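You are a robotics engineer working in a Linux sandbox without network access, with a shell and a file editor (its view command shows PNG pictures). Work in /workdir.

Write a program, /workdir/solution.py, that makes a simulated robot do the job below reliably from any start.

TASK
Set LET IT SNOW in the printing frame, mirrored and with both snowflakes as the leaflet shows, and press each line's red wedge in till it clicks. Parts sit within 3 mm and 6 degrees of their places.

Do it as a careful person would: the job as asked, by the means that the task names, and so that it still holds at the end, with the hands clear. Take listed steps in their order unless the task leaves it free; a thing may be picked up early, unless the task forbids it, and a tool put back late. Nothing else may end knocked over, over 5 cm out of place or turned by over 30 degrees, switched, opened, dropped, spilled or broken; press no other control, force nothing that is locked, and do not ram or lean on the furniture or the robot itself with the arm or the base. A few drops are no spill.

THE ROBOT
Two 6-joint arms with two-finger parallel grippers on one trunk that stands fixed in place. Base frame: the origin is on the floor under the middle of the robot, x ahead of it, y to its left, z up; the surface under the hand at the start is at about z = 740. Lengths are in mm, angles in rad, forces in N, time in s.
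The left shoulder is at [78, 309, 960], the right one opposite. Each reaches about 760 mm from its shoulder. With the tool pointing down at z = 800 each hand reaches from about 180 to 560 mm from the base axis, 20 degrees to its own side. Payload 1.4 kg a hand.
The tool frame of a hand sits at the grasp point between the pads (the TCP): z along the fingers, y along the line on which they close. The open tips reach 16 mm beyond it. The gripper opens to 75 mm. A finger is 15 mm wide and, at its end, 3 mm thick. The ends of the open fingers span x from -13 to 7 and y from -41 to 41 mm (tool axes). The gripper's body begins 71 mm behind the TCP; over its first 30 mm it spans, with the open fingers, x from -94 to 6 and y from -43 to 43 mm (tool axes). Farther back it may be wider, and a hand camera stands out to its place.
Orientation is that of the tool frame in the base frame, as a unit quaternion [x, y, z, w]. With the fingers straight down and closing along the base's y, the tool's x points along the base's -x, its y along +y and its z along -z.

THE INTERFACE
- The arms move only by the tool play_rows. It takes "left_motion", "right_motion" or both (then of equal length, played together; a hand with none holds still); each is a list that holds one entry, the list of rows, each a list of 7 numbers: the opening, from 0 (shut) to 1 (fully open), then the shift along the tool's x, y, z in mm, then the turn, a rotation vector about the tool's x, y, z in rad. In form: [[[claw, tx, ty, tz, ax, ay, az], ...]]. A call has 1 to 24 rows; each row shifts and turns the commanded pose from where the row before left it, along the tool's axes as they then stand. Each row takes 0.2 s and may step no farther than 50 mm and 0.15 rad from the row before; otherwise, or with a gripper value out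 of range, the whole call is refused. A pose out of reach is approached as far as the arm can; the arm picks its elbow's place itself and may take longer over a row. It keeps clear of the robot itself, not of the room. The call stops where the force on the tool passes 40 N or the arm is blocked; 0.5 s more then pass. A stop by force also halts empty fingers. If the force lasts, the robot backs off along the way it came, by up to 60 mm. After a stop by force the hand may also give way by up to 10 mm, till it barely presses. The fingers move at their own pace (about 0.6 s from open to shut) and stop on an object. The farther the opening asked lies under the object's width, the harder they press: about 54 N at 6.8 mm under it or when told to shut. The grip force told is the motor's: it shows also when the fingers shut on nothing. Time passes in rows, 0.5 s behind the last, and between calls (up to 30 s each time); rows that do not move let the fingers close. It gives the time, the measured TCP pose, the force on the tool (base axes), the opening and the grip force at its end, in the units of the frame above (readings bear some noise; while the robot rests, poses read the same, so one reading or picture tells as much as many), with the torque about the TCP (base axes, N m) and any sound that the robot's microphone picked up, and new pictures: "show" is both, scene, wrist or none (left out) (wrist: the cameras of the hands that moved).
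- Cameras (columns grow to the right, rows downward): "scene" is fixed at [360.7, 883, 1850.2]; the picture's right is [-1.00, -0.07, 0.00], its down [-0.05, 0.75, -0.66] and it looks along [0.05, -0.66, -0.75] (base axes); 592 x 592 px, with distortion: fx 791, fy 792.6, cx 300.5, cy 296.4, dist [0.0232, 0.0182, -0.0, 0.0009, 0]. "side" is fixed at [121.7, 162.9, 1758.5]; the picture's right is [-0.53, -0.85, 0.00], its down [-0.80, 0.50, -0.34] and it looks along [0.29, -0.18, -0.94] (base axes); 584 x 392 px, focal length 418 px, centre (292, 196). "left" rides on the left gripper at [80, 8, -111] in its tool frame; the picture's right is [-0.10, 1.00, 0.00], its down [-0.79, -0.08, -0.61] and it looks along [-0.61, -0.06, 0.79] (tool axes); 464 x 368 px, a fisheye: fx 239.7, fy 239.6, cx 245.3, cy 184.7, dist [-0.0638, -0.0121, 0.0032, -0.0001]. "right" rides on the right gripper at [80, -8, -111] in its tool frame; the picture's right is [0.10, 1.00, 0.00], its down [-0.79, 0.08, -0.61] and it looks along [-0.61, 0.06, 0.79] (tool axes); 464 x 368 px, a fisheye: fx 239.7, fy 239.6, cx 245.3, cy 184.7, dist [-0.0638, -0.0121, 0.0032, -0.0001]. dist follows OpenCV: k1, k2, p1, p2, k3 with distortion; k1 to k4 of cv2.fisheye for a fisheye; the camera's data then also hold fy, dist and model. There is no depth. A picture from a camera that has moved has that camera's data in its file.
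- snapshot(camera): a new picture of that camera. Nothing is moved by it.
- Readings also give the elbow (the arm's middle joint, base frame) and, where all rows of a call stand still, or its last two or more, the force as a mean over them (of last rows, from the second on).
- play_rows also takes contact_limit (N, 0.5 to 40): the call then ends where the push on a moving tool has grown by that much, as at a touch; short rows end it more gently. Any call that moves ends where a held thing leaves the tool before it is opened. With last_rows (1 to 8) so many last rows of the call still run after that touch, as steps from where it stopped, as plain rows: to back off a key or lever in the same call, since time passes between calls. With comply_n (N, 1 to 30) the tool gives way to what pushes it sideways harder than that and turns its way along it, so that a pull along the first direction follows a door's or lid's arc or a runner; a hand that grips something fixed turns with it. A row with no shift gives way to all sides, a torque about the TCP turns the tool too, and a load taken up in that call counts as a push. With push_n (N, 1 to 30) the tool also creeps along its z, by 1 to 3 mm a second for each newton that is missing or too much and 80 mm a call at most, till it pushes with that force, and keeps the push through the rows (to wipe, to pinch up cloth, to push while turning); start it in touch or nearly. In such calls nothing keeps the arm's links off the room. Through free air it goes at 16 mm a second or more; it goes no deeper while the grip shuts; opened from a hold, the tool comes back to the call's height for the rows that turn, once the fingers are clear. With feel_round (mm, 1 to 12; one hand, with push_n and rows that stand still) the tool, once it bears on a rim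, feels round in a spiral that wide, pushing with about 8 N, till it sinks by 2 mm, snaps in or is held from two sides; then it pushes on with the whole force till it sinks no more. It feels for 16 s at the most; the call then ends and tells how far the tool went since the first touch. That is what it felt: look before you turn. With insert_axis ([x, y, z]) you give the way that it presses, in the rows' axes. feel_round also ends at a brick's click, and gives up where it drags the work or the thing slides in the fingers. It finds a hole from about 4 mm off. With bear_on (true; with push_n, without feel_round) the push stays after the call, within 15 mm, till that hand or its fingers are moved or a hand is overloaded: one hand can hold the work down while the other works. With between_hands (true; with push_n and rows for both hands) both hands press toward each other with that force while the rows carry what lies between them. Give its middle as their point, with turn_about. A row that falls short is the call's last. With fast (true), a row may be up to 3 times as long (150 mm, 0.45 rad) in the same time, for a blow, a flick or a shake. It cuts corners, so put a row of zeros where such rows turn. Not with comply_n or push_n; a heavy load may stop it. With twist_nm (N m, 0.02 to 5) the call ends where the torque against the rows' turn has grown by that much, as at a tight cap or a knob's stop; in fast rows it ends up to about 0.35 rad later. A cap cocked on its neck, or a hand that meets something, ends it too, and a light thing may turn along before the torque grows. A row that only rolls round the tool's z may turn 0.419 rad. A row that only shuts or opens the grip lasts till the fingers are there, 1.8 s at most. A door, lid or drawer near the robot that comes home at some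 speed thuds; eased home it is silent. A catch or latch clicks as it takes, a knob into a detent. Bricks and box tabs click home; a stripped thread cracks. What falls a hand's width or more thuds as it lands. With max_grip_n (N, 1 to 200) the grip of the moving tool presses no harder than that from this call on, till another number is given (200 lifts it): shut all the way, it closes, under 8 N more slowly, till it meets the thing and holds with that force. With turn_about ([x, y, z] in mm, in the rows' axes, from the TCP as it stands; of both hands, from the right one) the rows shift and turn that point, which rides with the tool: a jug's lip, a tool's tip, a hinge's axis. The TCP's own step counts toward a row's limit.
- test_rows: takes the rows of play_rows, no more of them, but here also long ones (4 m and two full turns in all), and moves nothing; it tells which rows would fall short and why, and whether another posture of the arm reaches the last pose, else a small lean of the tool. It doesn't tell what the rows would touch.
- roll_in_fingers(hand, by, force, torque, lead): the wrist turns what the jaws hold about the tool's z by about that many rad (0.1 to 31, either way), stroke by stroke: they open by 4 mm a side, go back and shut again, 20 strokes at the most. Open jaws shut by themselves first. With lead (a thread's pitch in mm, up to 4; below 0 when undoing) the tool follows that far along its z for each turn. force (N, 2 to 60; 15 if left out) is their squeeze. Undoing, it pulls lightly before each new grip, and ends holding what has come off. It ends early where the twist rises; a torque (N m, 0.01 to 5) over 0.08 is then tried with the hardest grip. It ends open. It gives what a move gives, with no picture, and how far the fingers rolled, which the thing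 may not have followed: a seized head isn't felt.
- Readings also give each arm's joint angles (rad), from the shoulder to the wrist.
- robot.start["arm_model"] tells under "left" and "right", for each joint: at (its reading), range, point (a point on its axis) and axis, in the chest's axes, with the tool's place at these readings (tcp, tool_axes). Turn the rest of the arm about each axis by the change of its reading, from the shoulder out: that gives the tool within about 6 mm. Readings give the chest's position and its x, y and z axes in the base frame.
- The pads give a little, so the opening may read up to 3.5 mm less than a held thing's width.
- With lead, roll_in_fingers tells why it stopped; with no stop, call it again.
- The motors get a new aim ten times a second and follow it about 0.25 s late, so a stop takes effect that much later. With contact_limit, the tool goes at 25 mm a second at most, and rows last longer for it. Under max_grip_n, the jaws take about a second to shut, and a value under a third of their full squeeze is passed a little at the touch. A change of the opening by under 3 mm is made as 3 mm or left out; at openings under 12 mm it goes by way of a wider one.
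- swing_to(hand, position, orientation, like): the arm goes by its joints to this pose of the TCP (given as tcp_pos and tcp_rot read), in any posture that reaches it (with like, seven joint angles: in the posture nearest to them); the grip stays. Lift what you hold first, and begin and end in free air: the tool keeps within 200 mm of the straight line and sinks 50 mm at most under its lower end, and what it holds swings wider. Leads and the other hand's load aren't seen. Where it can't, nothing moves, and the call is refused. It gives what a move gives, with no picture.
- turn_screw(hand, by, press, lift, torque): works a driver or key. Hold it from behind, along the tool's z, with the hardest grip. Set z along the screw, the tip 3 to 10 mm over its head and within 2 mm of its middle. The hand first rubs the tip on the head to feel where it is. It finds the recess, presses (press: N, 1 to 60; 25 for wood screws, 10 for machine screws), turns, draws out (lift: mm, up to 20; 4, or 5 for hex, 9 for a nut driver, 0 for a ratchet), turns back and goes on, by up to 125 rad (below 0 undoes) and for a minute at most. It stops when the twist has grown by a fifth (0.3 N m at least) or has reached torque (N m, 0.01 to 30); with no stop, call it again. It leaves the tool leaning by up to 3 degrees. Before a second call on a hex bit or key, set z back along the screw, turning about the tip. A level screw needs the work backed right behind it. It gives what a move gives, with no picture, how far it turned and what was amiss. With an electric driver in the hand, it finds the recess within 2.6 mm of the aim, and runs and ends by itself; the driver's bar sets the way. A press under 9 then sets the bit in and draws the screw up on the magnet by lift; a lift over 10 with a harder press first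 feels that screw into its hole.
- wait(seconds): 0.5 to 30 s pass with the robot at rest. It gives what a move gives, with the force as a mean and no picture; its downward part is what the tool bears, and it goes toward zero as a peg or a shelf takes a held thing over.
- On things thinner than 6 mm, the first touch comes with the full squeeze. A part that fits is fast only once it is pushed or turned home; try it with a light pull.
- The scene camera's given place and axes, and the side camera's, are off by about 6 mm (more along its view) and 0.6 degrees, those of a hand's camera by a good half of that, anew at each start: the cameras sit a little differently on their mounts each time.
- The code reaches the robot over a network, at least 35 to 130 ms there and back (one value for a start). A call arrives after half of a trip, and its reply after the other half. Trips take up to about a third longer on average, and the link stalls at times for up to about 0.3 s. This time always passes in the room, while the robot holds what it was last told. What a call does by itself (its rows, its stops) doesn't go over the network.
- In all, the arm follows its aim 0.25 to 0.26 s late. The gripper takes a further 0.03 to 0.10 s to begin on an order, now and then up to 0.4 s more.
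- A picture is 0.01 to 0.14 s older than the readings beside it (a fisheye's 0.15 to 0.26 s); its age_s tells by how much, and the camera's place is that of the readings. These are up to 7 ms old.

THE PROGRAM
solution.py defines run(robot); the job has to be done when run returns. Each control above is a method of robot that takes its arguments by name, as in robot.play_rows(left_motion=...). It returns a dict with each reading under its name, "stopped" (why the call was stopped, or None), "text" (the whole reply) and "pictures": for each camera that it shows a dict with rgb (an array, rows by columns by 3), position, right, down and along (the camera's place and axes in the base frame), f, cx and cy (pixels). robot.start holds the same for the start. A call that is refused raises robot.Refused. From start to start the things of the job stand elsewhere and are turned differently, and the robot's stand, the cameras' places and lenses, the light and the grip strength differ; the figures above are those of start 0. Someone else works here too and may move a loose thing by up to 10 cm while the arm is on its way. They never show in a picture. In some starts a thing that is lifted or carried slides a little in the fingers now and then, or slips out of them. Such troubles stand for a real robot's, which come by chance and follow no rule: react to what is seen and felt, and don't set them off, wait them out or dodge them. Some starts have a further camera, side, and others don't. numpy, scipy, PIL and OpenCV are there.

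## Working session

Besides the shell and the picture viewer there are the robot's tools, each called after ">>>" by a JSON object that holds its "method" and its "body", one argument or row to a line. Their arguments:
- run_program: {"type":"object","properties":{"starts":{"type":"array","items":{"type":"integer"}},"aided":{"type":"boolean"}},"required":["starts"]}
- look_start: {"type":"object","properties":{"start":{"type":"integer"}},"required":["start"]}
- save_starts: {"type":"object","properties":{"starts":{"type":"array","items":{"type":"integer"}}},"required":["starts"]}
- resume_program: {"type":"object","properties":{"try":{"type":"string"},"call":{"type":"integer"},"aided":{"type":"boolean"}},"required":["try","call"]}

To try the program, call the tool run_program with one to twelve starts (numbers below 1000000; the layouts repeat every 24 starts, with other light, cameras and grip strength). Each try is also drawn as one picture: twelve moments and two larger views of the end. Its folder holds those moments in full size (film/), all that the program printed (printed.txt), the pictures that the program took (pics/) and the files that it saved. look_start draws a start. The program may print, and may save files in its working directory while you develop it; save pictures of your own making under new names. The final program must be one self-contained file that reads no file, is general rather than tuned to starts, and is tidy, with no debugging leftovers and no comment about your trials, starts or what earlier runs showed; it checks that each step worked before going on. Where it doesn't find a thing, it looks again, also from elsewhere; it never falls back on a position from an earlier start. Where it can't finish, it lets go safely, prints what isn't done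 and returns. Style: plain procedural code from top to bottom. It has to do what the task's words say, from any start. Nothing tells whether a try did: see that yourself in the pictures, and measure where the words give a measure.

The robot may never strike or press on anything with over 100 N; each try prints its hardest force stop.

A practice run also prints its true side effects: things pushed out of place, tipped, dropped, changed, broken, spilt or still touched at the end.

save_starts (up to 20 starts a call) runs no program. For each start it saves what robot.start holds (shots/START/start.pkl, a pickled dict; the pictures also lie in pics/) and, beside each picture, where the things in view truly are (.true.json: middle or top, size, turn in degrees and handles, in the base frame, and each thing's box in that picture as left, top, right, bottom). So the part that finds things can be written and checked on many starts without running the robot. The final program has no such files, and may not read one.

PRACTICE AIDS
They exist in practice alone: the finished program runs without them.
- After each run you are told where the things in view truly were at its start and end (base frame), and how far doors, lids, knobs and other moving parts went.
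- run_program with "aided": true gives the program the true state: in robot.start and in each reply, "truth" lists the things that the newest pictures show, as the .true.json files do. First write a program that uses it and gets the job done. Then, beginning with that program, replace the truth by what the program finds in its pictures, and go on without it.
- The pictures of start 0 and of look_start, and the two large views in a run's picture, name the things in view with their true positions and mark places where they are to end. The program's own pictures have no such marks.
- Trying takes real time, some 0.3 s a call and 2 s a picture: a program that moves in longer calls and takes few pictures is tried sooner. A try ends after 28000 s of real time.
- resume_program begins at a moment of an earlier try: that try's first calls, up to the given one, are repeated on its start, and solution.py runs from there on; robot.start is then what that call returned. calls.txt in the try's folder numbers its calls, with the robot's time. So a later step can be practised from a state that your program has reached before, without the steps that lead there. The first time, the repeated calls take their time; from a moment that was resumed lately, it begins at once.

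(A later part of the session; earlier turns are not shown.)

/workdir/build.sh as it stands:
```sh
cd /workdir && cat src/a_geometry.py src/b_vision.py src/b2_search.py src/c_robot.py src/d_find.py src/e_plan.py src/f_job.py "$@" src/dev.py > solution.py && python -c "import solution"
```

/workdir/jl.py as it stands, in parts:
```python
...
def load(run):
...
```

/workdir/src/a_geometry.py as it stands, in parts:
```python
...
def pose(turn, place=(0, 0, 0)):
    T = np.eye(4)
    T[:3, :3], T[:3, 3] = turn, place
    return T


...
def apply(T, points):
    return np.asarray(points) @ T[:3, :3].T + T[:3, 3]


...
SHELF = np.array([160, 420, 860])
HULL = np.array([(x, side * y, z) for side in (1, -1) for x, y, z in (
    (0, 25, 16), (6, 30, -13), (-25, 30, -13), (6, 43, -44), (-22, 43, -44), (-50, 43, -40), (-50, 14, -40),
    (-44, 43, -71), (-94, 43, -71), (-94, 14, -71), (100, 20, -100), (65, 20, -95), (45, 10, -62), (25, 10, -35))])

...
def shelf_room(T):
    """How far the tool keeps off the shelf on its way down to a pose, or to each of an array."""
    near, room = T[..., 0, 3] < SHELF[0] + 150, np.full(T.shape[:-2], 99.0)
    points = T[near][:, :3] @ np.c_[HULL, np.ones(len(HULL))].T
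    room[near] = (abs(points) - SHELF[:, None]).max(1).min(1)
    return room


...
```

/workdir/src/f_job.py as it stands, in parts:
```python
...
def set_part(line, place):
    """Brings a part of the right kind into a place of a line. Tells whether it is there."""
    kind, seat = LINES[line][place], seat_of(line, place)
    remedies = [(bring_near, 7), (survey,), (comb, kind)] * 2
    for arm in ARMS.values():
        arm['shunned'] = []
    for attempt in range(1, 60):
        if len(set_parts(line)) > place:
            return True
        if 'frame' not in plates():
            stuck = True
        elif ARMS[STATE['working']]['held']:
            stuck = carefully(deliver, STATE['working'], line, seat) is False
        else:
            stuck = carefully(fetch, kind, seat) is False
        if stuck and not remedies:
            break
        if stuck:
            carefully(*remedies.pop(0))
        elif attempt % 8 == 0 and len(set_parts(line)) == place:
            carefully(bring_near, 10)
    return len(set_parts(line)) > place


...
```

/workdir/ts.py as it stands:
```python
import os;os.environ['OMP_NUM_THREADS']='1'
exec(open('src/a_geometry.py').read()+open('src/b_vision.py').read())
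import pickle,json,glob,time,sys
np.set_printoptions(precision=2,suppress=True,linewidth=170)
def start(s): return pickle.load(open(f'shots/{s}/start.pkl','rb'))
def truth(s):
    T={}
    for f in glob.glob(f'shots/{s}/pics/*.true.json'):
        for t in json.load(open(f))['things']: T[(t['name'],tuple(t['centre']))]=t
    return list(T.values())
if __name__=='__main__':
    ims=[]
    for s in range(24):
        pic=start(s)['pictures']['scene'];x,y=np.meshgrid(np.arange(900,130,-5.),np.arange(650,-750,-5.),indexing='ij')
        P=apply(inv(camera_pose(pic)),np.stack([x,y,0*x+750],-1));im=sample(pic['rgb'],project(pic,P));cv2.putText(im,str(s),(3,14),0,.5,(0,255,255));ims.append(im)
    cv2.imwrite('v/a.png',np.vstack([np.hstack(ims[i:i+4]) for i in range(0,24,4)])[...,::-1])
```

```bash
cd /workdir && awk -F'[][]' '$2>=488' runs/020_start64/trace.txt | cut -c1-330; echo; grep -E "=====|--- del|REPLY|RETRY|STOP|hardship|dragged" runs/020_start61/trace.txt | cut -c1-130 | sed -n 1,110p; cat runs/020_start70/printed.txt | head
```

```text
[489] insert # over -1.1 entry -1.2 tilt 39 [ 0.47  1.12  0.79  0.55 -0.18 -0.44]
[489] held #2 0.05 0.05 0.8
[489] find frame [(0.92)] ((0.5), ([-0.34,  0.71, -0.33,  0.06, -0.06,  0.08]))
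[489] plate frame ((0.92), (0.3), ([-0.31,  0.69, -0.32,  0.09,  0.  ,  0.03]))
[491] plate frame ((0.93), (0.1), ([-0.03,  0.06, -0.  ,  0.05,  0.01, -0.04]))
[493] held #2 0.08 0.08 -0.1
[493] plate frame ((0.94), (0.2), ([ 0.21, -0.14,  0.01,  0.07, -0.  , -0.01]))
[493] edge [-1.39  3.87 15.7 ] [ 8.08 -0.09 -0.09] F [-0.1  0.2  0.5]
[494] edge [-0.47  4.38  8.31] [ 8.02 -0.2  -0.01] F [-1.6  -0.08  3.7 ]
[496] plate frame ((0.91), (0.9), ([ 0.76, -0.8 , -1.19,  0.06, -0.07,  0.05]))
[496] edge [-0.88 -0.37  1.99] [ 1.08 -0.34 -0.54] F [2.02 1.47 1.6 ]
[497] edge [ 0.76  0.75 -0.46] [ 0.76 -0.43 -0.36] F [-1.72 -1.57  9.8 ]
[498] REPLY stopped in row 6 (right hand): the arm was blocked; the commanded pose is now the measured one ['heard: snap']
[498] edge [-3.54  0.36  0.89] [ 1.11  0.58 -0.73] F [-1.91 -0.37  2.3 ]

[56] hardship frame 0.0
[56] hardship tray 1 126.7
[73] ===== slide tray 1 right [-65.51  30.14   0.     0.     0.   -45.  ] [3.18]
[84] dragged 3.1 [-0.9 -1.1 -0.6] [ 1.68  2.18  0.15 -0.22 -0.05  0.81]
[96] hardship frame 0.0
[96] hardship tray 1 2.6
[96] hardship tray 2 5.2
[96] ===== pick L L14 right 0.0
[107] --- deliver 0.0 -1
[122] ===== pick E E4 right 4.8
[136] --- deliver 3.1 0
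[145] ===== pick E E4 right 0.0
[155] --- deliver 0.0 -1
[171] ===== pick T T10 right 1.0
[180] --- deliver 0.3 -1
[197] ===== pick _ _3 right 1.5
[209] --- deliver 0.6 -1
[224] ===== pick I I18 right 6.7
[234] --- deliver 3.2 0
[243] ===== pick I I18 right 0.2
[254] --- deliver 0.0 -1
[270] ===== pick T T12 right 11.1
[291] ===== pick T T19 right 14.2
[308] ===== pick T T20 right 17.4
[326] ===== pick T T21 right 20.4
[343] ===== pick T T22 right 23.4
[360] ===== pick T T23 right 26.4
[377] ===== pick T T24 right 29.4
[394] ===== pick T T25 right 32.4
[411] hardship frame 0.0
[411] hardship tray 1 1.4
[411] hardship tray 2 20.8
[429] ===== slide tray 2 right [  4.72 -27.89   0.     0.     0.     0.  ] [0.19]
[440] dragged 3.1 [-1.8  1.6 -0.2] [-0.46  2.66  1.38  0.48  0.23  0.02]
[452] ===== pick T T26 right 4.7
[453] REPLY None ["right hand would fall short: row 4, 5, 6 (row 4: the arm would meet the robot's body; short by 16.0 mm and 0.01
[453] ===== pick T T26 right 4.7
[465] --- deliver 1.4 -1
[484] ===== pick # #16 right 0.0
[494] --- deliver 0.0 -1
[508] REPLY None ['heard: snap']
[512] ===== pick * *13 right 0.0
[523] --- deliver 0.0 1
[538] ===== pick S S17 right 0.0
[547] --- deliver 0.0 1
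[562] ===== pick N N7 right 5.9
[579] --- deliver 2.7 1
[596] ===== pick O O11 right 0.0
[606] --- deliver 0.0 1
[622] ===== pick W W8 right 4.8
[631] --- deliver 3.1 0
[640] ===== pick W W8 right 0.0
[650] --- deliver 0.0 1
[666] ===== pick * *5 right 1.2
[678] --- deliver 0.6 1
[693] ===== pick # #2 right 3.2
[707] --- deliver 1.2 1
[720] REPLY None ['heard: snap']
[724] ===== back tray 1 [58.08 38.77  0.79]
[753] dragged 3.1 [-4.5 -0.5 -1.2] [-2.54 -1.34  0.5  -0.11  0.07 -0.79]
[765] ===== back tray 1 [1.61 2.09 0.02]
[765] ===== back tray 2 [-17.95  17.07   0.01]
calls 601 cpu 159 {'snapshot': 233, 'test_rows': 56, 'play_rows': 789}
```

```bash
cd /workdir && awk -F'[][]' '$2>=270 && $2<=282' runs/020_start61/trace.txt | cut -c1-200; python ov.py 020_start61 1.5 3 274 276 $(awk -F'[][]' '$2>276 && $2<=284 && /part T12/ {print $2}' runs/020_start61/trace.txt | uniq | head -1)
```

```text
[270] plate frame ((0.9), (0.1), ([ 0.05,  0.13,  0.01, -0.05, -0.  , -0.  ]))
[270] part I18 (0.7, 0.07, (2.3), ([-1.07,  0.01,  0.37, -0.45, -1.  , -0.28]))
[270] ===== pick T T12 right 11.1
[273] ident [ 187.44 -455.38  744.18] [('T', 0.07, 0.69, -144, (1.0)), ('I', 0.25, 0.63, -143, (1.0))]
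[273] part T12 (0.7, 0.07, (3.0), ([ 2.4 ,  0.09,  1.71, -0.04,  0.5 , -0.09]))
[273] part T12 (0.69, 0.07, (3.9), ([ 2.44, -0.13,  2.32, -1.22,  1.04,  0.02]))
[275] part T12 (0.57, 0.09, (1.6), ([ 0.14,  0.33,  0.77, -0.84, -1.95,  0.25]))
[275] pick off [  3.52  -0.02 -18.14  -0.05  -0.76   0.13]
[281] part T12 (0.39, 0.12, (3.3), ([ 0.17,  0.08, -0.41, -2.89,  2.05, -0.15]))Traceback (most recent call last):
  File "/workdir/ov.py", line 7, in <module>
    cs=[c for c in C if c['n']==n];pic=cs[0]['pic'];im=pic['rgb'][box[1]:box[3],box[0]:box[2]].astype(float)
                                       ~~^^^
IndexError: list index out of range
```

View /workdir/v/a.png

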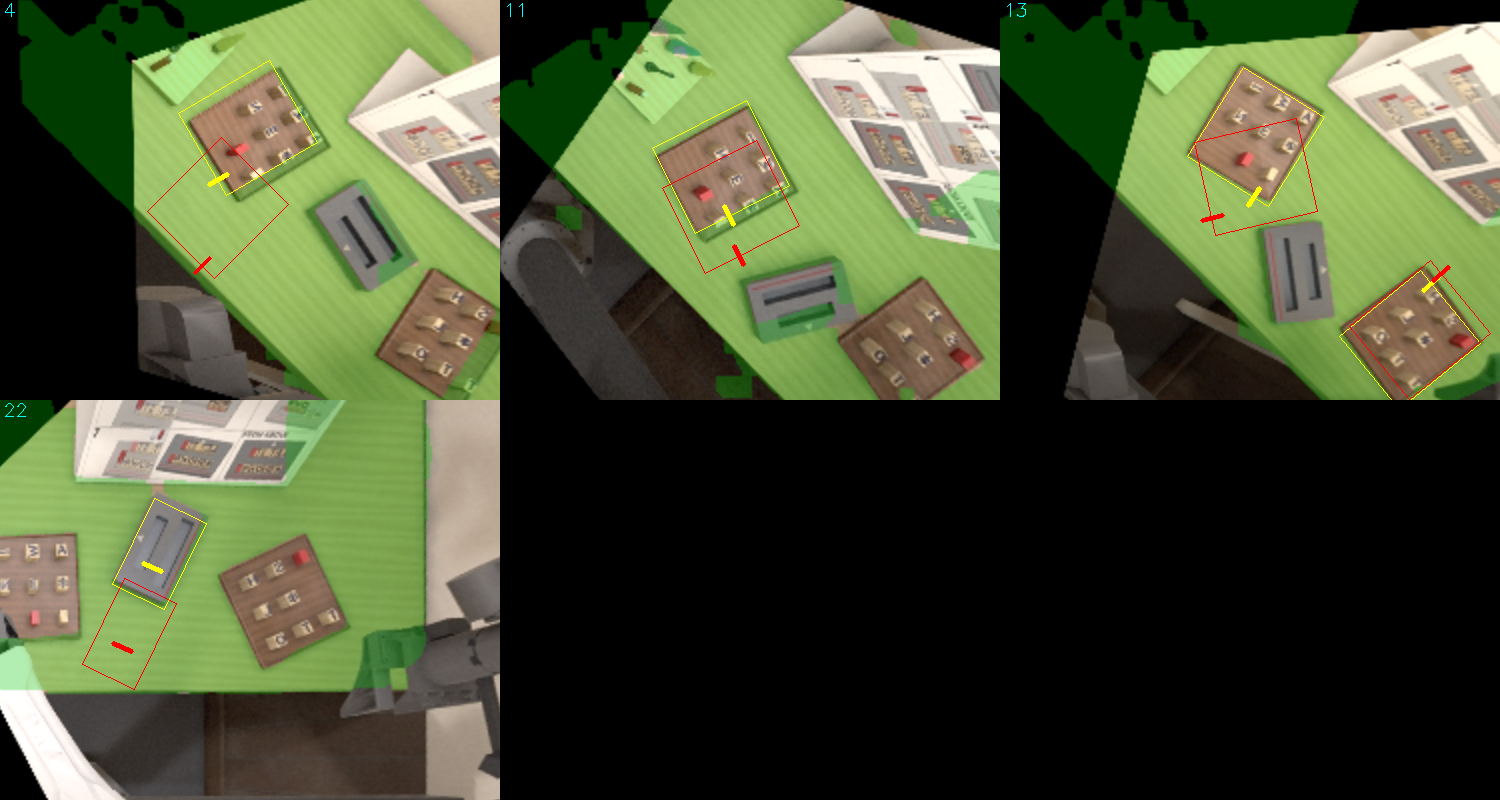

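```bash
cd /workdir && python ov.py 020_start61 1.5 3 273 275 281
```

```text
(no output)
```

View /workdir/v/a.png

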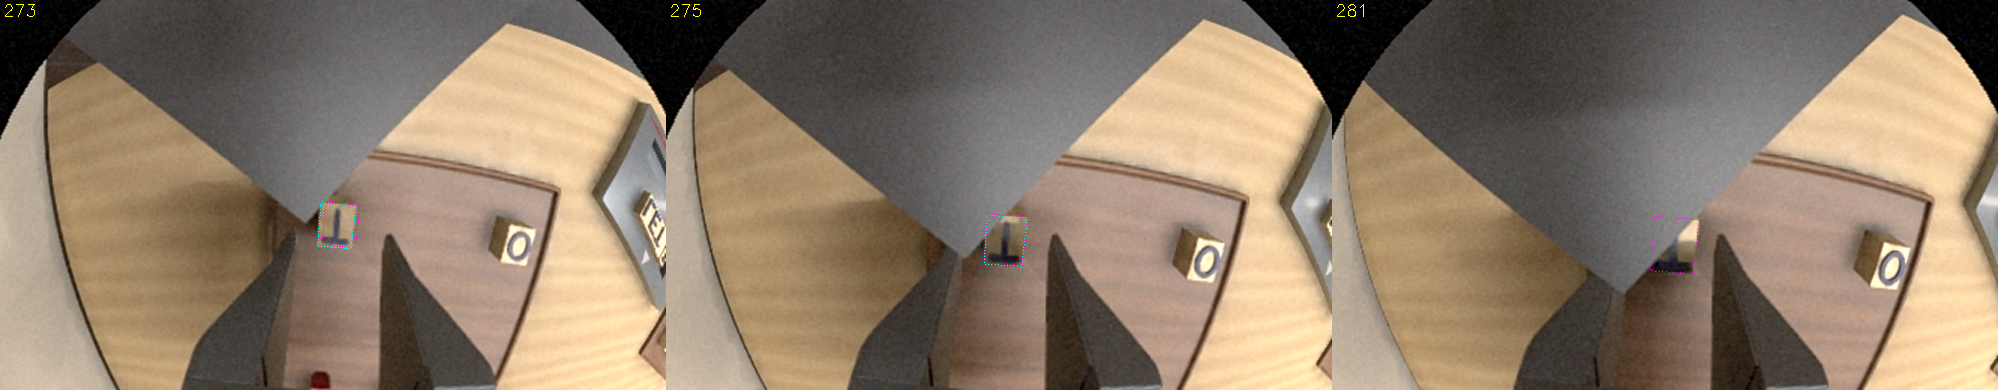

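```bash
cd /workdir && python - <<'E'
def sub(f,a,b,n=1):
    s=open(f).read();assert s.count(a)>=1,(f,a);open(f,'w').write(s.replace(a,b,n))
sub('src/a_geometry.py','''(-94, 14, -71), (100, 20, -100), (65, 20, -95), (45, 10, -62), (25, 10, -35))])''','''(-94, 14, -71), (100, 20, -100), (65, 20, -95), (55, 10, -78), (45, 10, -62),
    (35, 10, -48), (25, 10, -35))])''')
sub('src/f_job.py','attempt % 8 == 0','attempt % 4 == 0')
E
bash build.sh; cat > t19.py <<'E'
from ts import *
def rp(r,h): return pose(Rotation.from_quat(r[h+'_tcp_rot']).as_matrix(), r[h+'_tcp_pos'])
st,LOG,CS=pickle.load(open('runs/020_start61/log.pkl','rb'))
for n in (272,274,280):
    T=rp(LOG[n][2],'right');print(T[:3,3],shelf_room(T),(abs(apply(T,HULL))-SHELF).max(1).round())
for run in ('020_start59','020_start85'):
    st,LOG,CS=pickle.load(open(f'runs/{run}/log.pkl','rb'))
    print(run,np.sort([shelf_room(rp(r,'right')) for n,k,r in LOG if 'right_tcp_pos' in r])[:8])
E
python t19.py; cat src/b2_search.py
```

```text
# ---------------------------------------------------------------- searching pictures, seen from above

# The map of the table: its middle, its cells along each side and their size.
MAP, CELLS, CELL = np.array([450.0, -50, TABLE]), 351, 4


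def from_above(pic, camera, clear, middle, size, pitch):
    """The level square of size x size cells around middle as the camera sees it, and the cells that it shows."""
    cells = (np.indices((size, size))[::-1].transpose(1, 2, 0) - size // 2) * pitch
    points = apply(inv(camera), np.dstack([cells, np.zeros((size, size))]) + middle)
    ahead = points[..., 2] > 0.4 * np.linalg.norm(points, axis=2)
    pixels = np.where(ahead[..., None], project(pic, points), -9)
    shown = sample(clear, pixels, cv2.INTER_NEAREST) > 0
    return sample(pic['rgb'].astype(np.float32), pixels, cv2.INTER_LINEAR), shown


def turned(image, turn):
    middle = (len(image) - 1) / 2
    return cv2.warpAffine(image, cv2.getRotationMatrix2D((middle, middle), -turn / DEG, 1), image.shape[:2])


def peaks(scores, middle, pitch, apart, least):
    """The best places in a stack of score maps, at least apart mm from each other: (score, layer, position)."""
    best, found = scores.max(0), []
    while best.max() > least and len(found) < 14:
        v, u = np.unravel_index(best.argmax(), best.shape)
        found.append((float(best[v, u]), int(scores[:, v, u].argmax()),
                      middle + np.array([u - len(best) // 2, v - len(best) // 2, 0]) * pitch))
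        cv2.circle(best, (int(u), int(v)), int(apart / pitch), -1, -1)
    return found


def table_map(pic, camera, clear, z):
    """How much more yellow and red than the table's wood the map's cells look at a height, and which are shown."""
    rgb, shown = from_above(pic, camera, clear, MAP + [0, 0, z], CELLS, CELL)
    tint = tints(cv2.GaussianBlur(rgb, (0, 0), 0.8))
    if shown.any():
        tint -= np.median(tint[shown & (tint[..., 0] >= np.percentile(tint[shown, 0], 75))], 0)
    return tint[..., 0], tint[..., 1], shown


def bare_table(views):
    """The map's cells at which some picture shows nothing but the table."""
    bare = np.zeros((CELLS, CELLS), np.uint8)
    for view in views:
        yellow, red, shown = table_map(*view, 0)
        wood = shown & (abs(yellow) < 0.07) & (abs(red - 0.6 * yellow) < 0.022)
        bare |= cv2.morphologyEx(cv2.medianBlur(np.uint8(wood), 5), cv2.MORPH_OPEN, np.ones((7, 7), np.uint8))
    return bare > 0


def find_plates(pic, camera, clear, kind):
    """Where the grey frame or brown trays seem to lie on the yellow table: (score, pose), best first."""
    half_x, half_y, tall = FRAME if kind == 'frame' else TRAY
    yellow, red, shown = table_map(pic, camera, clear, tall)
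    if kind == 'frame':
        like = np.minimum(-yellow / 0.06 - 1, -red / 0.03 - 0.6)
    else:
        like = (red - 0.6 * yellow) / 0.025 - 0.6
    like = np.float32(np.where(shown, np.clip(like, 0, 1), 0.3))
    y, x = abs(np.mgrid[-42:43, -42:43]) * CELL
    outside = np.maximum(x - half_x, y - half_y)
    inner, ring = np.float32(outside < 0), np.float32((outside > 2) & (outside < 22))
    shape = inner / inner.sum() - ring / ring.sum()
    turns = np.arange(45) * 4 * DEG
    scores = np.array([cv2.filter2D(like, -1, turned(shape, turn)) for turn in turns])
    return [(score, pose(rz(turns[i]), place)) for score, i, place in peaks(scores, MAP + [0, 0, tall], CELL, 120, 0.3)]


def find_spots(pic, camera, clear, middle):
    """The places within 200 mm of middle at which something of a part's size stands out from what it rests on."""
    middle, pitch = np.array([middle[0], middle[1], TABLE + 16]), 2
    rgb, shown = from_above(pic, camera, clear, middle, 201, pitch)
    tint, seen = tints(cv2.GaussianBlur(rgb, (0, 0), 0.6)) * np.float32([7, 9, 2.5]), np.float32(shown)[..., None]
    filling = cv2.GaussianBlur(tint * seen, (0, 0), 10) / (cv2.GaussianBlur(seen, (0, 0), 10)[..., None] + 1e-6)
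    tint = np.where(shown[..., None], tint, filling) - np.median(tint[shown], 0) if shown.any() else 0 * tint
    usual = (np.float32(cv2.medianBlur(np.uint8(np.clip(128 + 40 * tint, 0, 255)), 27)) - 128) / 40
    odd = np.clip(2 * np.linalg.norm(tint - usual, axis=2) - 0.4, 0, 1) * shown
    radius = np.hypot(*np.mgrid[-16:17, -16:17]) * pitch
    inner, ring = np.float32(radius < 11), np.float32((radius > 25) & (radius < 32))
    scores = cv2.filter2D(odd, -1, inner / inner.sum() - ring / ring.sum())
    return [place for _, _, place in peaks(scores[None], middle, pitch, 30, 0.3)]


def share_shown(pic, clear, kind, T):
    """How much of a part, at T in the camera's axes, lies in the clear pixels."""
    grid = np.random.default_rng(0).uniform([-0.5, -0.5, -1], [0.5, 0.5, 0], (1, 150, 3))
    points = apply(T, grid * [WIDTH[kind], DEPTH, height(kind)])
    return sample(clear, project(pic, points), cv2.INTER_NEAREST).mean()


def turned_alike(kind, A, B):
    return abs(wrap(heading(inv(A) @ B) * (1 if kind in ONE_WAY_UP else 2))) < 0.6


def identify(pic, camera, clear, foot, blur):
    """The kind of part that stands near the point foot and its pose in the camera's axes, or None."""
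    def slide(kind, turn, foot, reach):
        guess = inv(camera) @ pose(rz(turn), foot + [0, 0, height(kind)])
        T, likeness = slide_part(pic, clear, kind, guess, height(kind), reach)
        return likeness, kind, turn, T

    def best_first(tries):
        return sorted(tries, key=lambda one: -one[0])

    likeness, kind, _, T = best_first(slide(kind, turn, foot, 13) for kind in '#_*I' for turn in np.arange(6) * 30 * DEG)[0]
    if likeness < 0.42:
        return None
    foot = apply(camera @ T, (0, 0, -height(kind)))
    turns = [one[2] for one in best_first(slide(kind, turn, foot, 4) for kind in '#_*H' for turn in np.arange(15) * 12 * DEG)]
    turns = turns[0], next(turn for turn in turns if abs(wrap(4 * (turn - turns[0]))) > 0.7)
    tries = best_first(slide(kind, turn + quarter * np.pi / 2, foot, 10) for turn in turns for kind in WIDTH
                       for quarter in range(4 if kind in ONE_WAY_UP else 2))
    spread, found = np.diag(np.array([4, 4, 1.5, 2 * DEG, 2 * DEG, 8 * DEG]) ** 2), []
    for likeness, kind, _, T in tries[:7]:
        fit = likeness > max(0.52, tries[0][0] - 0.1) and fit_part(pic, clear, kind, T, spread, blur)
        if fit:
            found.append((fit[2], slide_part(pic, clear, kind, fit[0], height(kind), 1)[1], kind, fit[0]))
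    found.sort(key=lambda one: one[0] - 0.3 * one[1])
    trace('ident', foot, [(f[2], round(f[0], 2), round(f[1], 2), int(heading(camera @ f[3]) / DEG), round(share_shown(pic, clear, *f[2:]), 2)) for f in found[:7]])
    if not found:
        return None
    error, likeness, kind, T = found[0]
    rival = min((one[0] for one in found if one[2] != kind or not turned_alike(kind, T, one[3])), default=1)
    sure = error < min(0.15, 0.8 * rival - 0.004) and likeness - error > (0.55 if kind in '_*' else 0.62)
    return (kind, T) if sure and share_shown(pic, clear, kind, T) > 0.8 else NoneTraceback (most recent call last):
  File "/workdir/t19.py", line 5, in <module>
    T=rp(LOG[n][2],'right');print(T[:3,3],shelf_room(T),(abs(apply(T,HULL))-SHELF).max(1).round())
  File "/workdir/t19.py", line 2, in rp
    def rp(r,h): return pose(Rotation.from_quat(r[h+'_tcp_rot']).as_matrix(), r[h+'_tcp_pos'])
                                                ~^^^^^^^^^^^^^^
KeyError: 'right_tcp_rot'
```

```bash
cd /workdir && sed -i 's/(272,274,280)/(271,273,279)/' t19.py && python t19.py
```

```text
[ 189.5 -448.2  818.5] 14.325024741043705 [ 48.  53.  70.  68.  83.  98.  74.  99. 127. 109.  78.  65.  47.  29.  25.  29.  40.  43.  68.  56.  78. 100.  83. 101. 141. 124.  79.  66.  47.  29.  14.  20.]
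[ 189.8 -449.2  792.7] 9.66702359016216 [ 48.  53.  70.  68.  84.  98.  75. 100. 127. 110.  53.  40.  21.  23.  26.  30.  40.  44.  69.  57.  79. 101.  85. 102. 142. 125.  53.  40.  21.  10.  15.  21.]
[ 192.1 -452.5  774.4] 6.424504944307159 [ 51.  55.  72.  70.  85. 100.  76. 101. 129. 112.  33.  25.  20.  24.  27.  31.  44.  47.  72.  59.  82. 104.  87. 104. 144. 128.  33.  21.   6.  12.  18.  24.]
020_start59 [15.47 15.57 18.63 24.24 25.71 26.02 37.22 37.37]
020_start85 [ 7.92  8.   12.54 19.56 22.49 30.05 30.2  38.93]
```

```bash
cd /workdir && sed -n 90,420p src/b_vision.py
```

```text
            rough = (rise / (grey + 20))[:, 20:-20].argmax(1) + 20
            k = np.clip((rise * (abs(offsets - offsets[rough, None]) < 1.3)).argmax(1), 16, len(offsets) - 17)
            row = np.arange(len(k))
            a, b, c = rise[row, k - 1], rise[row, k], rise[row, k + 1]
            misses.append(offsets[k] + np.clip((a - c) / (8 * (a - 2 * b + c) - 1e-9), -0.2, 0.2))
            weights.append(np.clip(b / 4, 0, 1) ** 2)
            widths.append(((grey[row, k + 16] - grey[row, k - 16]) / (4 * np.sqrt(2 * np.pi) * b + 1e-9))[b > 2])
            moved = [project(pic, apply(twist(-s) @ view, points)) - pixels for s in np.eye(6) * 1e-4]
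            slopes.append(np.stack([(m * across).sum(1) / 1e-4 for m in moved], 1))
        J, miss, weight = np.vstack(slopes), np.concatenate(misses), np.concatenate(weights)
        step = np.zeros(6)
        for scale in np.geomspace(reach / 2, reach / 7, 6):
            w = weight / (1 + ((miss - J @ step) / scale) ** 2) * 3 / np.sqrt(len(shots))
            step = np.linalg.solve(J.T @ (J * w[:, None]) + np.diag(prior), J.T @ (w * miss) - prior * error)
        error += step
    return mount @ twist(error), float(np.clip(1.25 * np.median(np.concatenate(widths)) - 0.35, 0.55, 1.4))


def clear_view(pic, tool, opening):
    """The pixels that show the room: inside the lens's circle, and not the fingers of the tool at that pose."""
    v, u = np.indices(pic['rgb'].shape[:2])
    hidden = np.zeros(v.shape, np.uint8)
    for side in (-1, 1):
        line = finger_outline(opening, side)
        root = [(6, side * opening / 2, -62), (6, side * (opening / 2 + 24), -62), line[0]]
        for corners in (np.vstack([line, (-49, line[-1, 1], -62), root]), np.vstack([line[:4], root])):
            outline = project(pic, apply(tool, along_lines([corners], 1.5)[0]))
            cv2.fillPoly(hidden, [np.int32(outline * 8)], 1, shift=3)
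    hidden = cv2.dilate(hidden, cv2.getStructuringElement(cv2.MORPH_ELLIPSE, (5, 5)))
    clear = (hidden == 0) & (np.hypot(u - pic['cx'], v - pic['cy']) < 0.95 * pic['f']) & (v < pic['cy'] + 62)
    clear[:2] = clear[:, :2] = clear[:, -2:] = False
    return clear.astype(np.uint8)


# ---------------------------------------------------------------- the frame and the trays, by their edges

def rectangle(y, half_x, half_y, z):
    return [(sx * half_x, y + sy * half_y, z) for sx, sy in ((-1, -1), (1, -1), (1, 1), (-1, 1), (-1, -1))]


def hollows(kind):
    """The recesses of the frame or a tray: middle y, half length, half width and depth."""
    if kind == 'frame':
        return [(y, end, SLOT_SIDE, SLOT_DEPTH) for y, end in zip(SLOT_Y, SLOT_END)]
    return [(0, TRAY[0] - TRAY_RIM, TRAY[1] - TRAY_RIM, TRAY_DEPTH)]


def plate_edges(kind):
    x, y, z = FRAME if kind == 'frame' else TRAY
    lines = [rectangle(0, x, y, 0), rectangle(0, x, y, -z)]
    for middle, a, b, depth in hollows(kind):
        lines += [rectangle(middle, a, b, 0), rectangle(middle, a, b, -depth)]
    if kind == 'frame':
        lines += [rectangle(-47.3, 87.7, 1.8, 0), [(-8, 42.4, 0), (8, 42.4, 0), (0, 55.1, 0), (-8, 42.4, 0)]]
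    return along_lines(lines, 3.5)


def cast_plate(kind, eye, ways):
    """How far rays from the eye go till they meet the frame or tray, and a number for the face that they meet."""
    x, y, z = FRAME if kind == 'frame' else TRAY
    a, b = ([-x, -y, -z] - eye) / ways, ([x, y, 0] - eye) / ways
    near = np.minimum(a, b)
    reach = near.max(-1)
    hit = (reach <= np.maximum(a, b).min(-1)) & (reach > 0)
    face = np.where(hit, 1 + near.argmax(-1), 0)
    px, py = eye[0] + ways[..., 0] * reach, eye[1] + ways[..., 1] * reach
    top = face == 3
    if kind == 'frame':
        face[top & (abs(py + 47.3) < 1.8) & (abs(px) < 87.7)] = 4
        face[top & (py > 42.4) & (abs(px) < 0.63 * (55.1 - py))] = 5
    for middle, a, b, depth in hollows(kind):
        inside = top & (abs(px) < a) & (abs(py - middle) < b)
        far = np.maximum(([-a, middle - b, -depth] - eye) / ways[inside], ([a, middle + b, 1] - eye) / ways[inside])
        reach[inside] = far.min(-1)
        face[inside] = np.where(far.argmin(-1) == 2, 7, 6)
    return np.where(hit, reach, np.inf), face


def match_edges(pic, clear, kind, T, reach):
    """For each edge point in view, how well the faces around it explain the picture at each offset across it."""
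    points, directions = plate_edges(kind)
    back = inv(T)
    eye = back[:3, 3]
    pixels, along, across = edge_axes(pic, T, points, directions)
    distance = np.linalg.norm(points - eye, axis=1)
    ways = (points - eye) / distance[:, None]
    shown = cast_plate(kind, eye, ways)[0] > distance - 1
    if kind == 'frame':
        # Seen from low down, the far outline is easily taken for the edge of something behind it.
        shown &= (ways[:, 2] < -0.7) | (abs(points + 0.1 * ways)[:, :2] < FRAME[:2]).all(1) | (points[:, 2] < 0)
    shown &= sample(clear, pixels[:, None] + np.array([-4, 0, 4])[:, None] * across[:, None], cv2.INTER_NEAREST).all(1)
    if shown.sum() < 30:
        return None
    points, pixels, along, across = points[shown], pixels[shown], along[shown], across[shown]
    fine = np.arange(-36, 37) / 6
    face = cast_plate(kind, eye, rays(pic, pixels[:, None] + fine[:, None] * across[:, None]) @ back[:3, :3].T)[1]
    band = np.c_[np.zeros(len(face), int), np.cumsum(face[:, 1:] != face[:, :-1], 1)]
    band = np.clip(band - band[:, 36:37] + 2, 0, 4)
    basis = gaussian_filter1d((band[..., None] == np.arange(5)).astype(float), 5.4, axis=1, mode='nearest')[:, 9:-9:3]
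    window = np.cos(fine[9:-9:3] / 5.5 * np.pi / 2) ** 2
    window /= window.sum()
    basis = (basis - (basis * window[:, None]).sum(1, keepdims=True)) * np.sqrt(window)[:, None]
    offsets = np.arange(-2 * reach - 9, 2 * reach + 10) / 2
    seen = profiles(pic['rgb'].astype(np.float32), pixels, along, across, offsets)
    seen = np.lib.stride_tricks.sliding_window_view(seen, len(window), axis=1)
    seen = (seen - (seen * window).sum(-1, keepdims=True)) * np.sqrt(window)
    share = seen @ basis[:, None]
    gram = np.linalg.inv(basis.transpose(0, 2, 1) @ basis + 0.002 * np.eye(5))
    score = ((share @ gram[:, None]) * share).sum((2, 3)) / ((seen * seen).sum((2, 3)) + 30)
    offsets = offsets[9:-9]
    score *= sample(clear, pixels[:, None] + offsets[:, None] * across[:, None], cv2.INTER_NEAREST)
    return np.einsum('nkj,nk->nj', flow(pic, T, points), across), offsets, np.exp(12 * (score - 1))


def pull_edges(J, offsets, likely, step, home, prior, scales):
    """Moves a pose step onto the best offsets near it. Gives the step, its information and the share that fits."""
    for scale in scales:
        now = J @ step
        near = likely * np.exp(-0.5 * ((offsets - now[:, None]) / scale) ** 2)
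        total = near.sum(1) + 1e-12
        weight = total / (total + 0.05)
        w = weight / max(scale, 0.8) ** 2
        info = J.T @ (J * w[:, None])
        step = step + np.linalg.solve(info + prior, J.T @ (w * (near @ offsets / total - now)) - prior @ (step - home))
    return step, info, weight.mean()


def fit_plate(pic, clear, kind, guess, spread, start=None):
    """The frame's or a tray's pose in the camera's axes, its information and the share of edges that fit."""
    prior, T = np.linalg.inv(spread), start
    if start is None:
        table = match_edges(pic, clear, kind, guess, 20)
        if table is None:
            return None
        J, offsets, likely = table
        tries = np.random.default_rng(0).standard_normal((3000, 6)) @ np.linalg.cholesky(spread).T
        tries *= np.linspace(0.3, 2, len(tries))[:, None]
        broad = np.log(0.02 + gaussian_filter1d(likely, 3, axis=1))
        column = np.clip(np.rint((tries @ J.T - offsets[0]) * 2).astype(int), 0, len(offsets) - 1)
        best = np.argsort(-broad[np.arange(len(J)), column].sum(1))[:12]
        steps = [pull_edges(*table, s, 0, prior, (2.5, 2, 1.5, 1.2, 1, 0.8, 0.6)) for s in tries[best]]
        T = guess @ twist(max(steps, key=lambda s: s[2] - 0.001 * s[0] @ prior @ s[0])[0])
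    for reach, scales in ((5, (2, 1.5, 1.2, 1, 0.8, 0.8)), (2, (1, 0.8, 0.7, 0.6, 0.6, 0.6))):
        table = match_edges(pic, clear, kind, T, reach)
        if table is None:
            return None
        step, info, share = pull_edges(*table, np.zeros(6), between(T, guess), prior, scales)
        T = T @ twist(step)
    return T, info, share


# ---------------------------------------------------------------- the parts, by drawing them

def strokes(kind):
    """The middle lines of a block's mirrored sign, seen from above."""
    a, b = WIDTH[kind] / 2 - 3.1, 8.05
    twig = [[(0, 0), (0, 9.25)], [(-2.3, 7.25), (0, 4.8), (2.3, 7.25)]]
    hook = [(5.2 * np.cos(t), 4.5 + 3.5 * np.sin(t)) for t in np.linspace(2.9, -0.55, 12)]
    return {'L': [[(a, b), (a, -b), (-a, -b)]],
            'E': [[(-a, b), (a, b), (a, -b), (-a, -b)], [(a, 0), (-3.1, 0)]],
            'T': [[(-a, b), (a, b)], [(0, b), (0, -b)]],
            'I': [[(-a, b), (a, b)], [(0, b), (0, -b)], [(-a, -b), (a, -b)]],
            'S': [hook + [(-x, -y) for x, y in hook[::-1]]],
            'N': [[(-a, b), (-a, -b), (a, b), (a, -b)]],
            'O': [[(a * np.cos(t), b * np.sin(t)) for t in np.linspace(0, 2 * np.pi, 25)]],
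            'W': [[(-a, b), (-a / 2, -b), (0, 4.4), (a / 2, -b), (a, b)]],
            'H': [[(-a, b), (-a, -b)], [(a, b), (a, -b)], [(-a, 0), (a, 0)]],
            'A': [[(-a, -b), (0, b), (a, -b)], [(-4.5, -2.85), (4.5, -2.85)]],
            '*': [np.array(line) @ rz(i * np.pi / 3)[:2, :2] for i in range(6) for line in twig]}.get(kind, [])


def draw_sign(kind):
    sign = np.zeros((641, 641), np.uint8)
    for line in strokes(kind):
        cv2.polylines(sign, [np.int32((np.array(line) + 16) * 320)], False, 1, 34 if kind == '*' else 59, shift=4)
    return sign


SIGNS = {kind: draw_sign(kind) for kind in WIDTH}
# How yellow and how red a part's faces are, in light or shade: its sides across x and y, its top, and its sign.
WOOD = np.float32([(0.26, 0.1), (0.26, 0.1), (0.19, 0.07), (-0.12, 0), (-0.15, -0.02)])
RED = np.float32([(0, 0.55), (0, 0.55), (0, 0.5), (0, 0.55), (0, 0)])


def tints(rgb):
    """How yellow, how red and how bright pixels are."""
    r, g, b = np.moveaxis(rgb, -1, 0)
    return np.stack([(g - b) / (g + b + 12), (r - g) / (r + g + 12), np.log(r + g + b + 30)], -1)


def part_corners(kind, tall=None):
    levels = (-(tall or height(kind)), 0 if kind in '_#' else RELIEF / 2)
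    return np.array([(x * WIDTH[kind] / 2, y * DEPTH / 2, z) for x in (-1, 1) for y in (-1, 1) for z in levels])


def cut_patch(pic, clear, pixels, margin, fine):
    """The part of a picture around some pixels, with fine x fine rays for each pixel of it."""
    size = clear.shape[::-1]
    u0, v0 = np.clip(np.int32(pixels.min(0) - margin), 0, size)
    u1, v1 = np.clip(np.int32(pixels.max(0) + margin + 1), 0, size)
    if min(u1 - u0, v1 - v0) < 12:
        return None
    v, u = np.mgrid[fine * v0:fine * v1, fine * u0:fine * u1]
    ways = rays(pic, (np.stack([u, v], -1) - (fine - 1) / 2) / fine).astype(np.float32)
    return {'rays': np.ascontiguousarray(ways.transpose(2, 0, 1)), 'corner': (u0, v0), 'fine': fine,
            'rgb': pic['rgb'][v0:v1, u0:u1].astype(np.float32), 'clear': clear[v0:v1, u0:u1] > 0}


def draw_part(patch, kind, T, tall, blur):
    """For each pixel, the shares of background and of the part's five faces, and the point of the part it shows."""
    back = inv(T).astype(np.float32)
    eye, ways = back[:3, 3], np.tensordot(back[:3, :3], patch['rays'], 1) + np.float32(1e-9)
    low, high = np.float32([-WIDTH[kind] / 2, -DEPTH / 2, -tall]), np.float32([WIDTH[kind] / 2, DEPTH / 2, 0])
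    a, b = (low - eye)[:, None, None] / ways, (high - eye)[:, None, None] / ways
    near, far = np.minimum(a, b), np.maximum(a, b).min(0)
    reach = near.max(0)
    face = np.where(reach == near[2], 3, np.where(reach == near[1], 2, 1))
    for side in (-1, 1) * (kind == '#'):
        normal = np.float32([side * TAPER[1], 0, -TAPER[0]])
        toward = np.tensordot(normal, ways, 1) + np.float32(1e-9)
        cut = (normal @ np.float32([side * high[0], 0, TAPER[1] - height(kind)] - eye)) / toward
        face[(toward < 0) & (cut > reach)] = 4
        reach, far = np.where(toward < 0, np.maximum(reach, cut), reach), np.where(toward > 0, np.minimum(far, cut), far)
    face *= reach < far
    if kind not in '_#':
        for level in range(4):
            x, y = ways[:2] / ways[2] * np.float32(20 * (RELIEF * level / 3 - eye[2])) + (20 * eye[:2, None, None] + 320)
            face[cv2.remap(SIGNS[kind], x, y, cv2.INTER_NEAREST) > 0] = 4 + level // 3
    size, fine = patch['clear'].shape[::-1], patch['fine']
    cover = np.dstack([cv2.resize(np.float32(face == i), size, interpolation=cv2.INTER_AREA) for i in range(6)])
    cover = cv2.GaussianBlur(cover, (0, 0), blur)
    cover = 1.75 * cover - 0.75 * cv2.GaussianBlur(cover, (0, 0), 1.1)
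    points = eye + (ways * reach)[:, fine // 2::fine, fine // 2::fine].transpose(1, 2, 0)
    return cover, np.clip(points, low, high)


def likeness_map(small, large, kind, T, tall):
    """How like the large patch is a drawing of the part on the small one, for each place that this can slide to."""
    cover = np.maximum(draw_part(small, kind, T, tall, 1.1)[0], 0)
    cover[..., 0] *= cv2.dilate(np.uint8(cover[..., 0] < 0.5), np.ones((5, 5), np.uint8))
    seen = np.float32(large['clear'])
    tint = tints(cv2.GaussianBlur(large['rgb'], (0, 0), 0.7))
    around = np.median(tint[large['clear']], 0) if seen.any() else np.zeros(3, np.float32)
    tint = (tint - around) * seen[..., None]
    expected = np.vstack([(0, 0), (RED if kind == '#' else WOOD) - around[:2]]).astype(np.float32)
    drawing, use = cover @ expected, cover.sum(2)

    def total(image, kernel):
        return cv2.matchTemplate(np.ascontiguousarray(image), np.ascontiguousarray(kernel), cv2.TM_CCORR)

    count = total(seen, use) + 1e-3
    both, theirs = total(tint[..., :2], drawing), total((tint[..., :2] ** 2).sum(2), use)
    ours = total(seen, (drawing ** 2).sum(2) / (use + 1e-6))
    for c in range(2):
        a, b = total(tint[..., c], use), total(seen, drawing[..., c])
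        both, theirs, ours = both - a * b / count, theirs - a * a / count, ours - b * b / count
    by_tint = both / np.sqrt((np.maximum(theirs, 0) + 2e-4 * count) * (np.maximum(ours, 0) + 1e-4 * count))
    mean = total(tint[..., 2], use) ** 2 / count
    faces = [cover[..., i] for i in range(4)] + [cover[..., 4] + cover[..., 5]]
    by_faces = sum(total(tint[..., 2], face) ** 2 / (total(seen, face) + 1) for face in faces)
    by_light = np.clip((by_faces - mean) / (total(tint[..., 2] ** 2, use) - mean + 0.01 * count), 0, 1)
    return (0.6 * by_tint + 0.4 * np.sqrt(by_light)) * np.minimum(2.5 * count / (use.sum() + 1), 1)


def slide_part(pic, clear, kind, T, tall, reach):
    """Slides a drawing of the part over the picture by up to reach pixels. Gives the best pose and its likeness."""
    corners = project(pic, apply(T, part_corners(kind, tall)))
    small, large = cut_patch(pic, clear, corners, 3, 1), cut_patch(pic, clear, corners, 3 + reach, 1)
    if small is None:
        return T, 0
    likeness = likeness_map(small, large, kind, T, tall)
    v, u = np.unravel_index(likeness.argmax(), likeness.shape)
    way = rays(pic, project(pic, T[:3, 3]) + np.array([u, v]) + large['corner'] - small['corner'])
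    return pose(T[:3, :3], way * np.linalg.norm(T[:3, 3])), float(likeness[v, u])


def tents(shape, count):
    """Overlapping bumps on a count x count grid over an image."""
    v, u = (np.maximum(0, 1 - abs(np.linspace(0, count - 1, n)[:, None] - np.arange(count))) for n in shape)
    return (v[:, None, :, None] * u[None, :, None, :]).reshape(*shape, -1)


def fit_part(pic, clear, kind, guess, spread, blur, start=None, tall=None):
    """A part's pose in the camera's axes, its information and the share of the contrast that it leaves unexplained."""
    T, tall, prior = guess if start is None else start, tall or height(kind), np.linalg.inv(spread)
    patch = cut_patch(pic, clear, project(pic, apply(T, part_corners(kind, tall))), 7, 3)
    if patch is None:
        return None
    shape = patch['clear'].shape
    shading = [np.dstack([np.ones(shape), tents(shape, n)]) for n in (7, 3, 3, 4, 2, 3)]
    owner = np.repeat(np.arange(6), [s.shape[2] for s in shading])
    ridge = np.diag(np.concatenate([np.r_[0.01, np.full(s.shape[2] - 1, 0.7)] for s in shading]))
    shading = np.dstack(shading)
    noise = 9 + (0.04 * cv2.GaussianBlur(patch['rgb'].max(2), (0, 0), 1.5)) ** 2
    for turn in range(12):
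        cover, points = draw_part(patch, kind, T, tall, blur)
        use = (cv2.dilate(np.uint8(cover[..., 0] < 0.5), np.ones((7, 7), np.uint8)) > 0) & patch['clear']
        if use.sum() < 100:
            return None
        ramps, seen = shading[use], patch['rgb'][use]
        basis = cover[use][:, owner] * ramps
        weight = trust = noise[use].mean() / noise[use]
        for _ in range(2):
            weighted = basis.T * weight
            blend = np.linalg.solve(weighted @ basis + ridge, weighted)
            colours = blend @ seen
            miss = seen - basis @ colours
            error = (miss * miss).sum(1) * trust
            weight = trust / (1 + error / (8 * np.median(error) + 1))
        F = flow(pic, T, points[use])
        down, right = ((slope[use][:, owner] * ramps) @ colours for slope in np.gradient(cover, axis=(0, 1)))
        J = -(right[:, :, None] * F[:, None, 0] + down[:, :, None] * F[:, None, 1]).reshape(len(seen), -1)
        J = (J - basis @ (blend @ J)).reshape(-1, 6)
        w = np.repeat(weight, 3) / (4 * np.mean(error * weight / trust))
        info = J.T @ (J * w[:, None])
        step = np.linalg.solve(info + prior, J.T @ (w * miss.ravel()) - prior @ between(guess, T))
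        T = T @ twist(step)
        if turn > 0 and abs(step * [1, 1, 1, 15, 15, 15]).max() < 0.04:
            break
    contrast = (((seen - np.average(seen, 0, trust)) ** 2).sum(1) * trust).mean()
    return T, info, float(error.mean() / contrast)
```

```bash
cd /workdir && cat build.sh; for f in src/{a_geometry,b_vision,b2_search,c_robot,d_find,e_plan,f_job}.py; do awk -v f=$f 'length>120 && !/trace\(/ {print f":"NR": "$0}' $f; done; grep -n "trace(" src/{a_geometry,b_vision,b2_search,c_robot,d_find,e_plan,f_job}.py | cut -c1-90
```

```text
cd /workdir && cat src/a_geometry.py src/b_vision.py src/b2_search.py src/c_robot.py src/d_find.py src/e_plan.py src/f_job.py "$@" src/dev.py > solution.py && python -c "import solution"
src/b_vision.py:312:         reach, far = np.where(toward < 0, np.maximum(reach, cut), reach), np.where(toward > 0, np.minimum(far, cut), far)
src/b_vision.py:316:             x, y = ways[:2] / ways[2] * np.float32(20 * (RELIEF * level / 3 - eye[2])) + (20 * eye[:2, None, None] + 320)
src/b2_search.py:108:     likeness, kind, _, T = best_first(slide(kind, turn, foot, 13) for kind in '#_*I' for turn in np.arange(6) * 30 * DEG)[0]
src/b2_search.py:112:     turns = [one[2] for one in best_first(slide(kind, turn, foot, 4) for kind in '#_*H' for turn in np.arange(15) * 12 * DEG)]
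src/c_robot.py:14: PLATE_DOUBT = {'frame': (0.15, 0.1, 0.2, 0.1 * DEG, 0.1 * DEG, 0.05 * DEG), 'tray': (3, 3, 4, 1.5 * DEG, 1.5 * DEG, DEG)}
src/c_robot.py:234:         path.append(angles_for(hand, pose(forward(hand, a + (b - a) * share)[:3, :3], start[:3, 3] + way * share + arc)))
src/c_robot.py:377:     parts = [n for n, t in THINGS.items() if t['kind'] in WIDTH and (t['where'] in ('loose', 'set') or n == arm['held'])]
src/d_find.py:107:         known = [name for name, thing in THINGS.items() if thing['kind'] in WIDTH and thing['where'] in ('loose', 'set')]
src/d_find.py:225:     spots = [place_of(name)[:3, 3] for name in THINGS if (THINGS[name]['kind'], THINGS[name]['where']) == (kind, 'gone')]
src/d_find.py:226:     spots = spots[::-1][:2] + [apply(place_of(name), (x, y, 0)) for name in plates() for x in (-110, 110) for y in (-110, 110)]
src/e_plan.py:38:     return [name for name, thing in THINGS.items() if thing['where'] == 'set' and thing['seat'][1, 3] * SLOT_Y[line] > 0]
src/e_plan.py:195:     return np.array([wall @ G for wall in walls for G in LENGTHWISE if abs(G[2, 0]) < 0.6]), 44 if name == 'frame' else 26
src/f_job.py:140:         press(stage, (5, entry, 0, 7.5, LEAN, 0, 3, 1.5), (7, entry, 0, 4.5, 2 * DEG, 0, 2, 2), (4, entry, 0, 0, 0, 0, 0.5, 3))
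src/f_job.py:253:             paths, costs = paths[free], hardship(name, paths[free, -1]) + np.linalg.norm(steps[free] / [60, 60, 0.5], axis=1)
src/f_job.py:276:         offsets = np.array([(x, y, turn * DEG) for x in range(-20, 21, 10) for y in range(-20, 21, 10) for turn in (-6, 0, 6)])
src/b2_search.py:122:    trace('ident', foot, [(f[2], round(f[0], 2), round(f[1], 2), int(
src/c_robot.py:392:    trace('plate', name, fit and (round(fit[2], 2), round(surprise(expe
src/c_robot.py:408:        trace('part', name, fit and (round(likeness, 2), round(fit[2], 
src/c_robot.py:436:        trace('held', name, first, round(fit[2], 2), round(moved, 1))
src/c_robot.py:438:            trace('SLID', round(moved / down, 1))
src/c_robot.py:441:        trace('held', name, first, 'unseen')
src/d_find.py:58:    trace('find', name, [f and round(f[2], 2) for f in fits], fit and (ro
src/d_find.py:176:        trace('likely', kind, middle, round(sum(s[1] for s in group), 2)
src/e_plan.py:208:    trace('slide cost', name, round(cost, 1))
src/f_job.py:37:        trace('pick off', off * UNITS)
src/f_job.py:47:    trace('width', arm['opening'], between(inv(G), arm['grip']) * UNITS)
src/f_job.py:71:        trace('put', arm['force'], between(T, tool(hand) @ arm['grip']) * 
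src/f_job.py:99:        trace('edge', off * [1, -side, 1] + [0, 0.3, 0], Rotation.from_mat
src/f_job.py:116:        trace('insert', kind, 'over', round(over, 1), 'entry', round(entr
src/f_job.py:158:        trace('RETRY')
src/f_job.py:193:    trace('UNSEEN', name)
src/f_job.py:226:        trace('pinch', arm['force'], miss(hand, goal, (0, 0, 16)) * UNITS
src/f_job.py:233:        trace('dragged', arm['opening'], arm['force'], between(path[-1], 
src/f_job.py:250:        trace('hardship', name, round(now, 1))
src/f_job.py:256:                trace('===== slide', name, slide[0], between(place_of(nam
src/f_job.py:273:        trace('===== back', name, way)
src/f_job.py:307:            trace('STOP', stop)
src/f_job.py:315:    trace('===== pick', kind, name, hand, round(cost, 1))
src/f_job.py:330:    trace('--- deliver', round(cost, 1), side)
src/f_job.py:384:        if t['where'] == 'loose': trace('HAVE', n, place_of(n)[:3, 3], in
```

```bash
cd /workdir && grep -H "STOP\|left the\|leaves\|thud" runs/01[2-9]_*/trace.txt runs/020_*/trace.txt | cut -c1-200 | head -30; grep -c SLID runs/01[89]_*/trace.txt runs/020_*/trace.txt | grep -v ":0"; cat runs/020_start70/printed.txt; ls runs | wc -l
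```

```text
runs/013_start2/trace.txt:[515] STOP stopped in row 5 (left hand): the arm was blocked; the commanded pose is now the measured one
runs/013_start2/trace.txt:[530] REPLY stopped in row 10 (left hand): the held thing left the tool; the commanded pose is now the measured one ['heard: thud']
runs/013_start2/trace.txt:[530] STOP stopped in row 10 (left hand): the held thing left the tool; the commanded pose is now the measured one
runs/015_start13/trace.txt:[311] STOP out of reach
runs/017_start25/trace.txt:[513] REPLY stopped in row 3 (right hand): the held thing left the tool; the commanded pose is now the measured one []
runs/017_start25/trace.txt:[513] STOP stopped in row 3 (right hand): the held thing left the tool; the commanded pose is now the measured one
runs/018_start37/trace.txt:[288] STOP out of reach
runs/018_start37/trace.txt:[293] STOP out of reach
runs/018_start37/trace.txt:[307] STOP out of reach
runs/018_start37/trace.txt:[311] STOP out of reach
runs/018_start37/trace.txt:[318] STOP out of reach
runs/018_start37/trace.txt:[324] STOP out of reach
runs/018_start37/trace.txt:[328] STOP out of reach
runs/018_start25/trace.txt:1
runs/018_start37/trace.txt:1
runs/019_start54/trace.txt:1
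runs/019_start57/trace.txt:1
runs/019_start62/trace.txt:1
runs/020_start70/trace.txt:1
runs/020_start85/trace.txt:1
calls 601 cpu 159 {'snapshot': 233, 'test_rows': 56, 'play_rows': 789}
69
```

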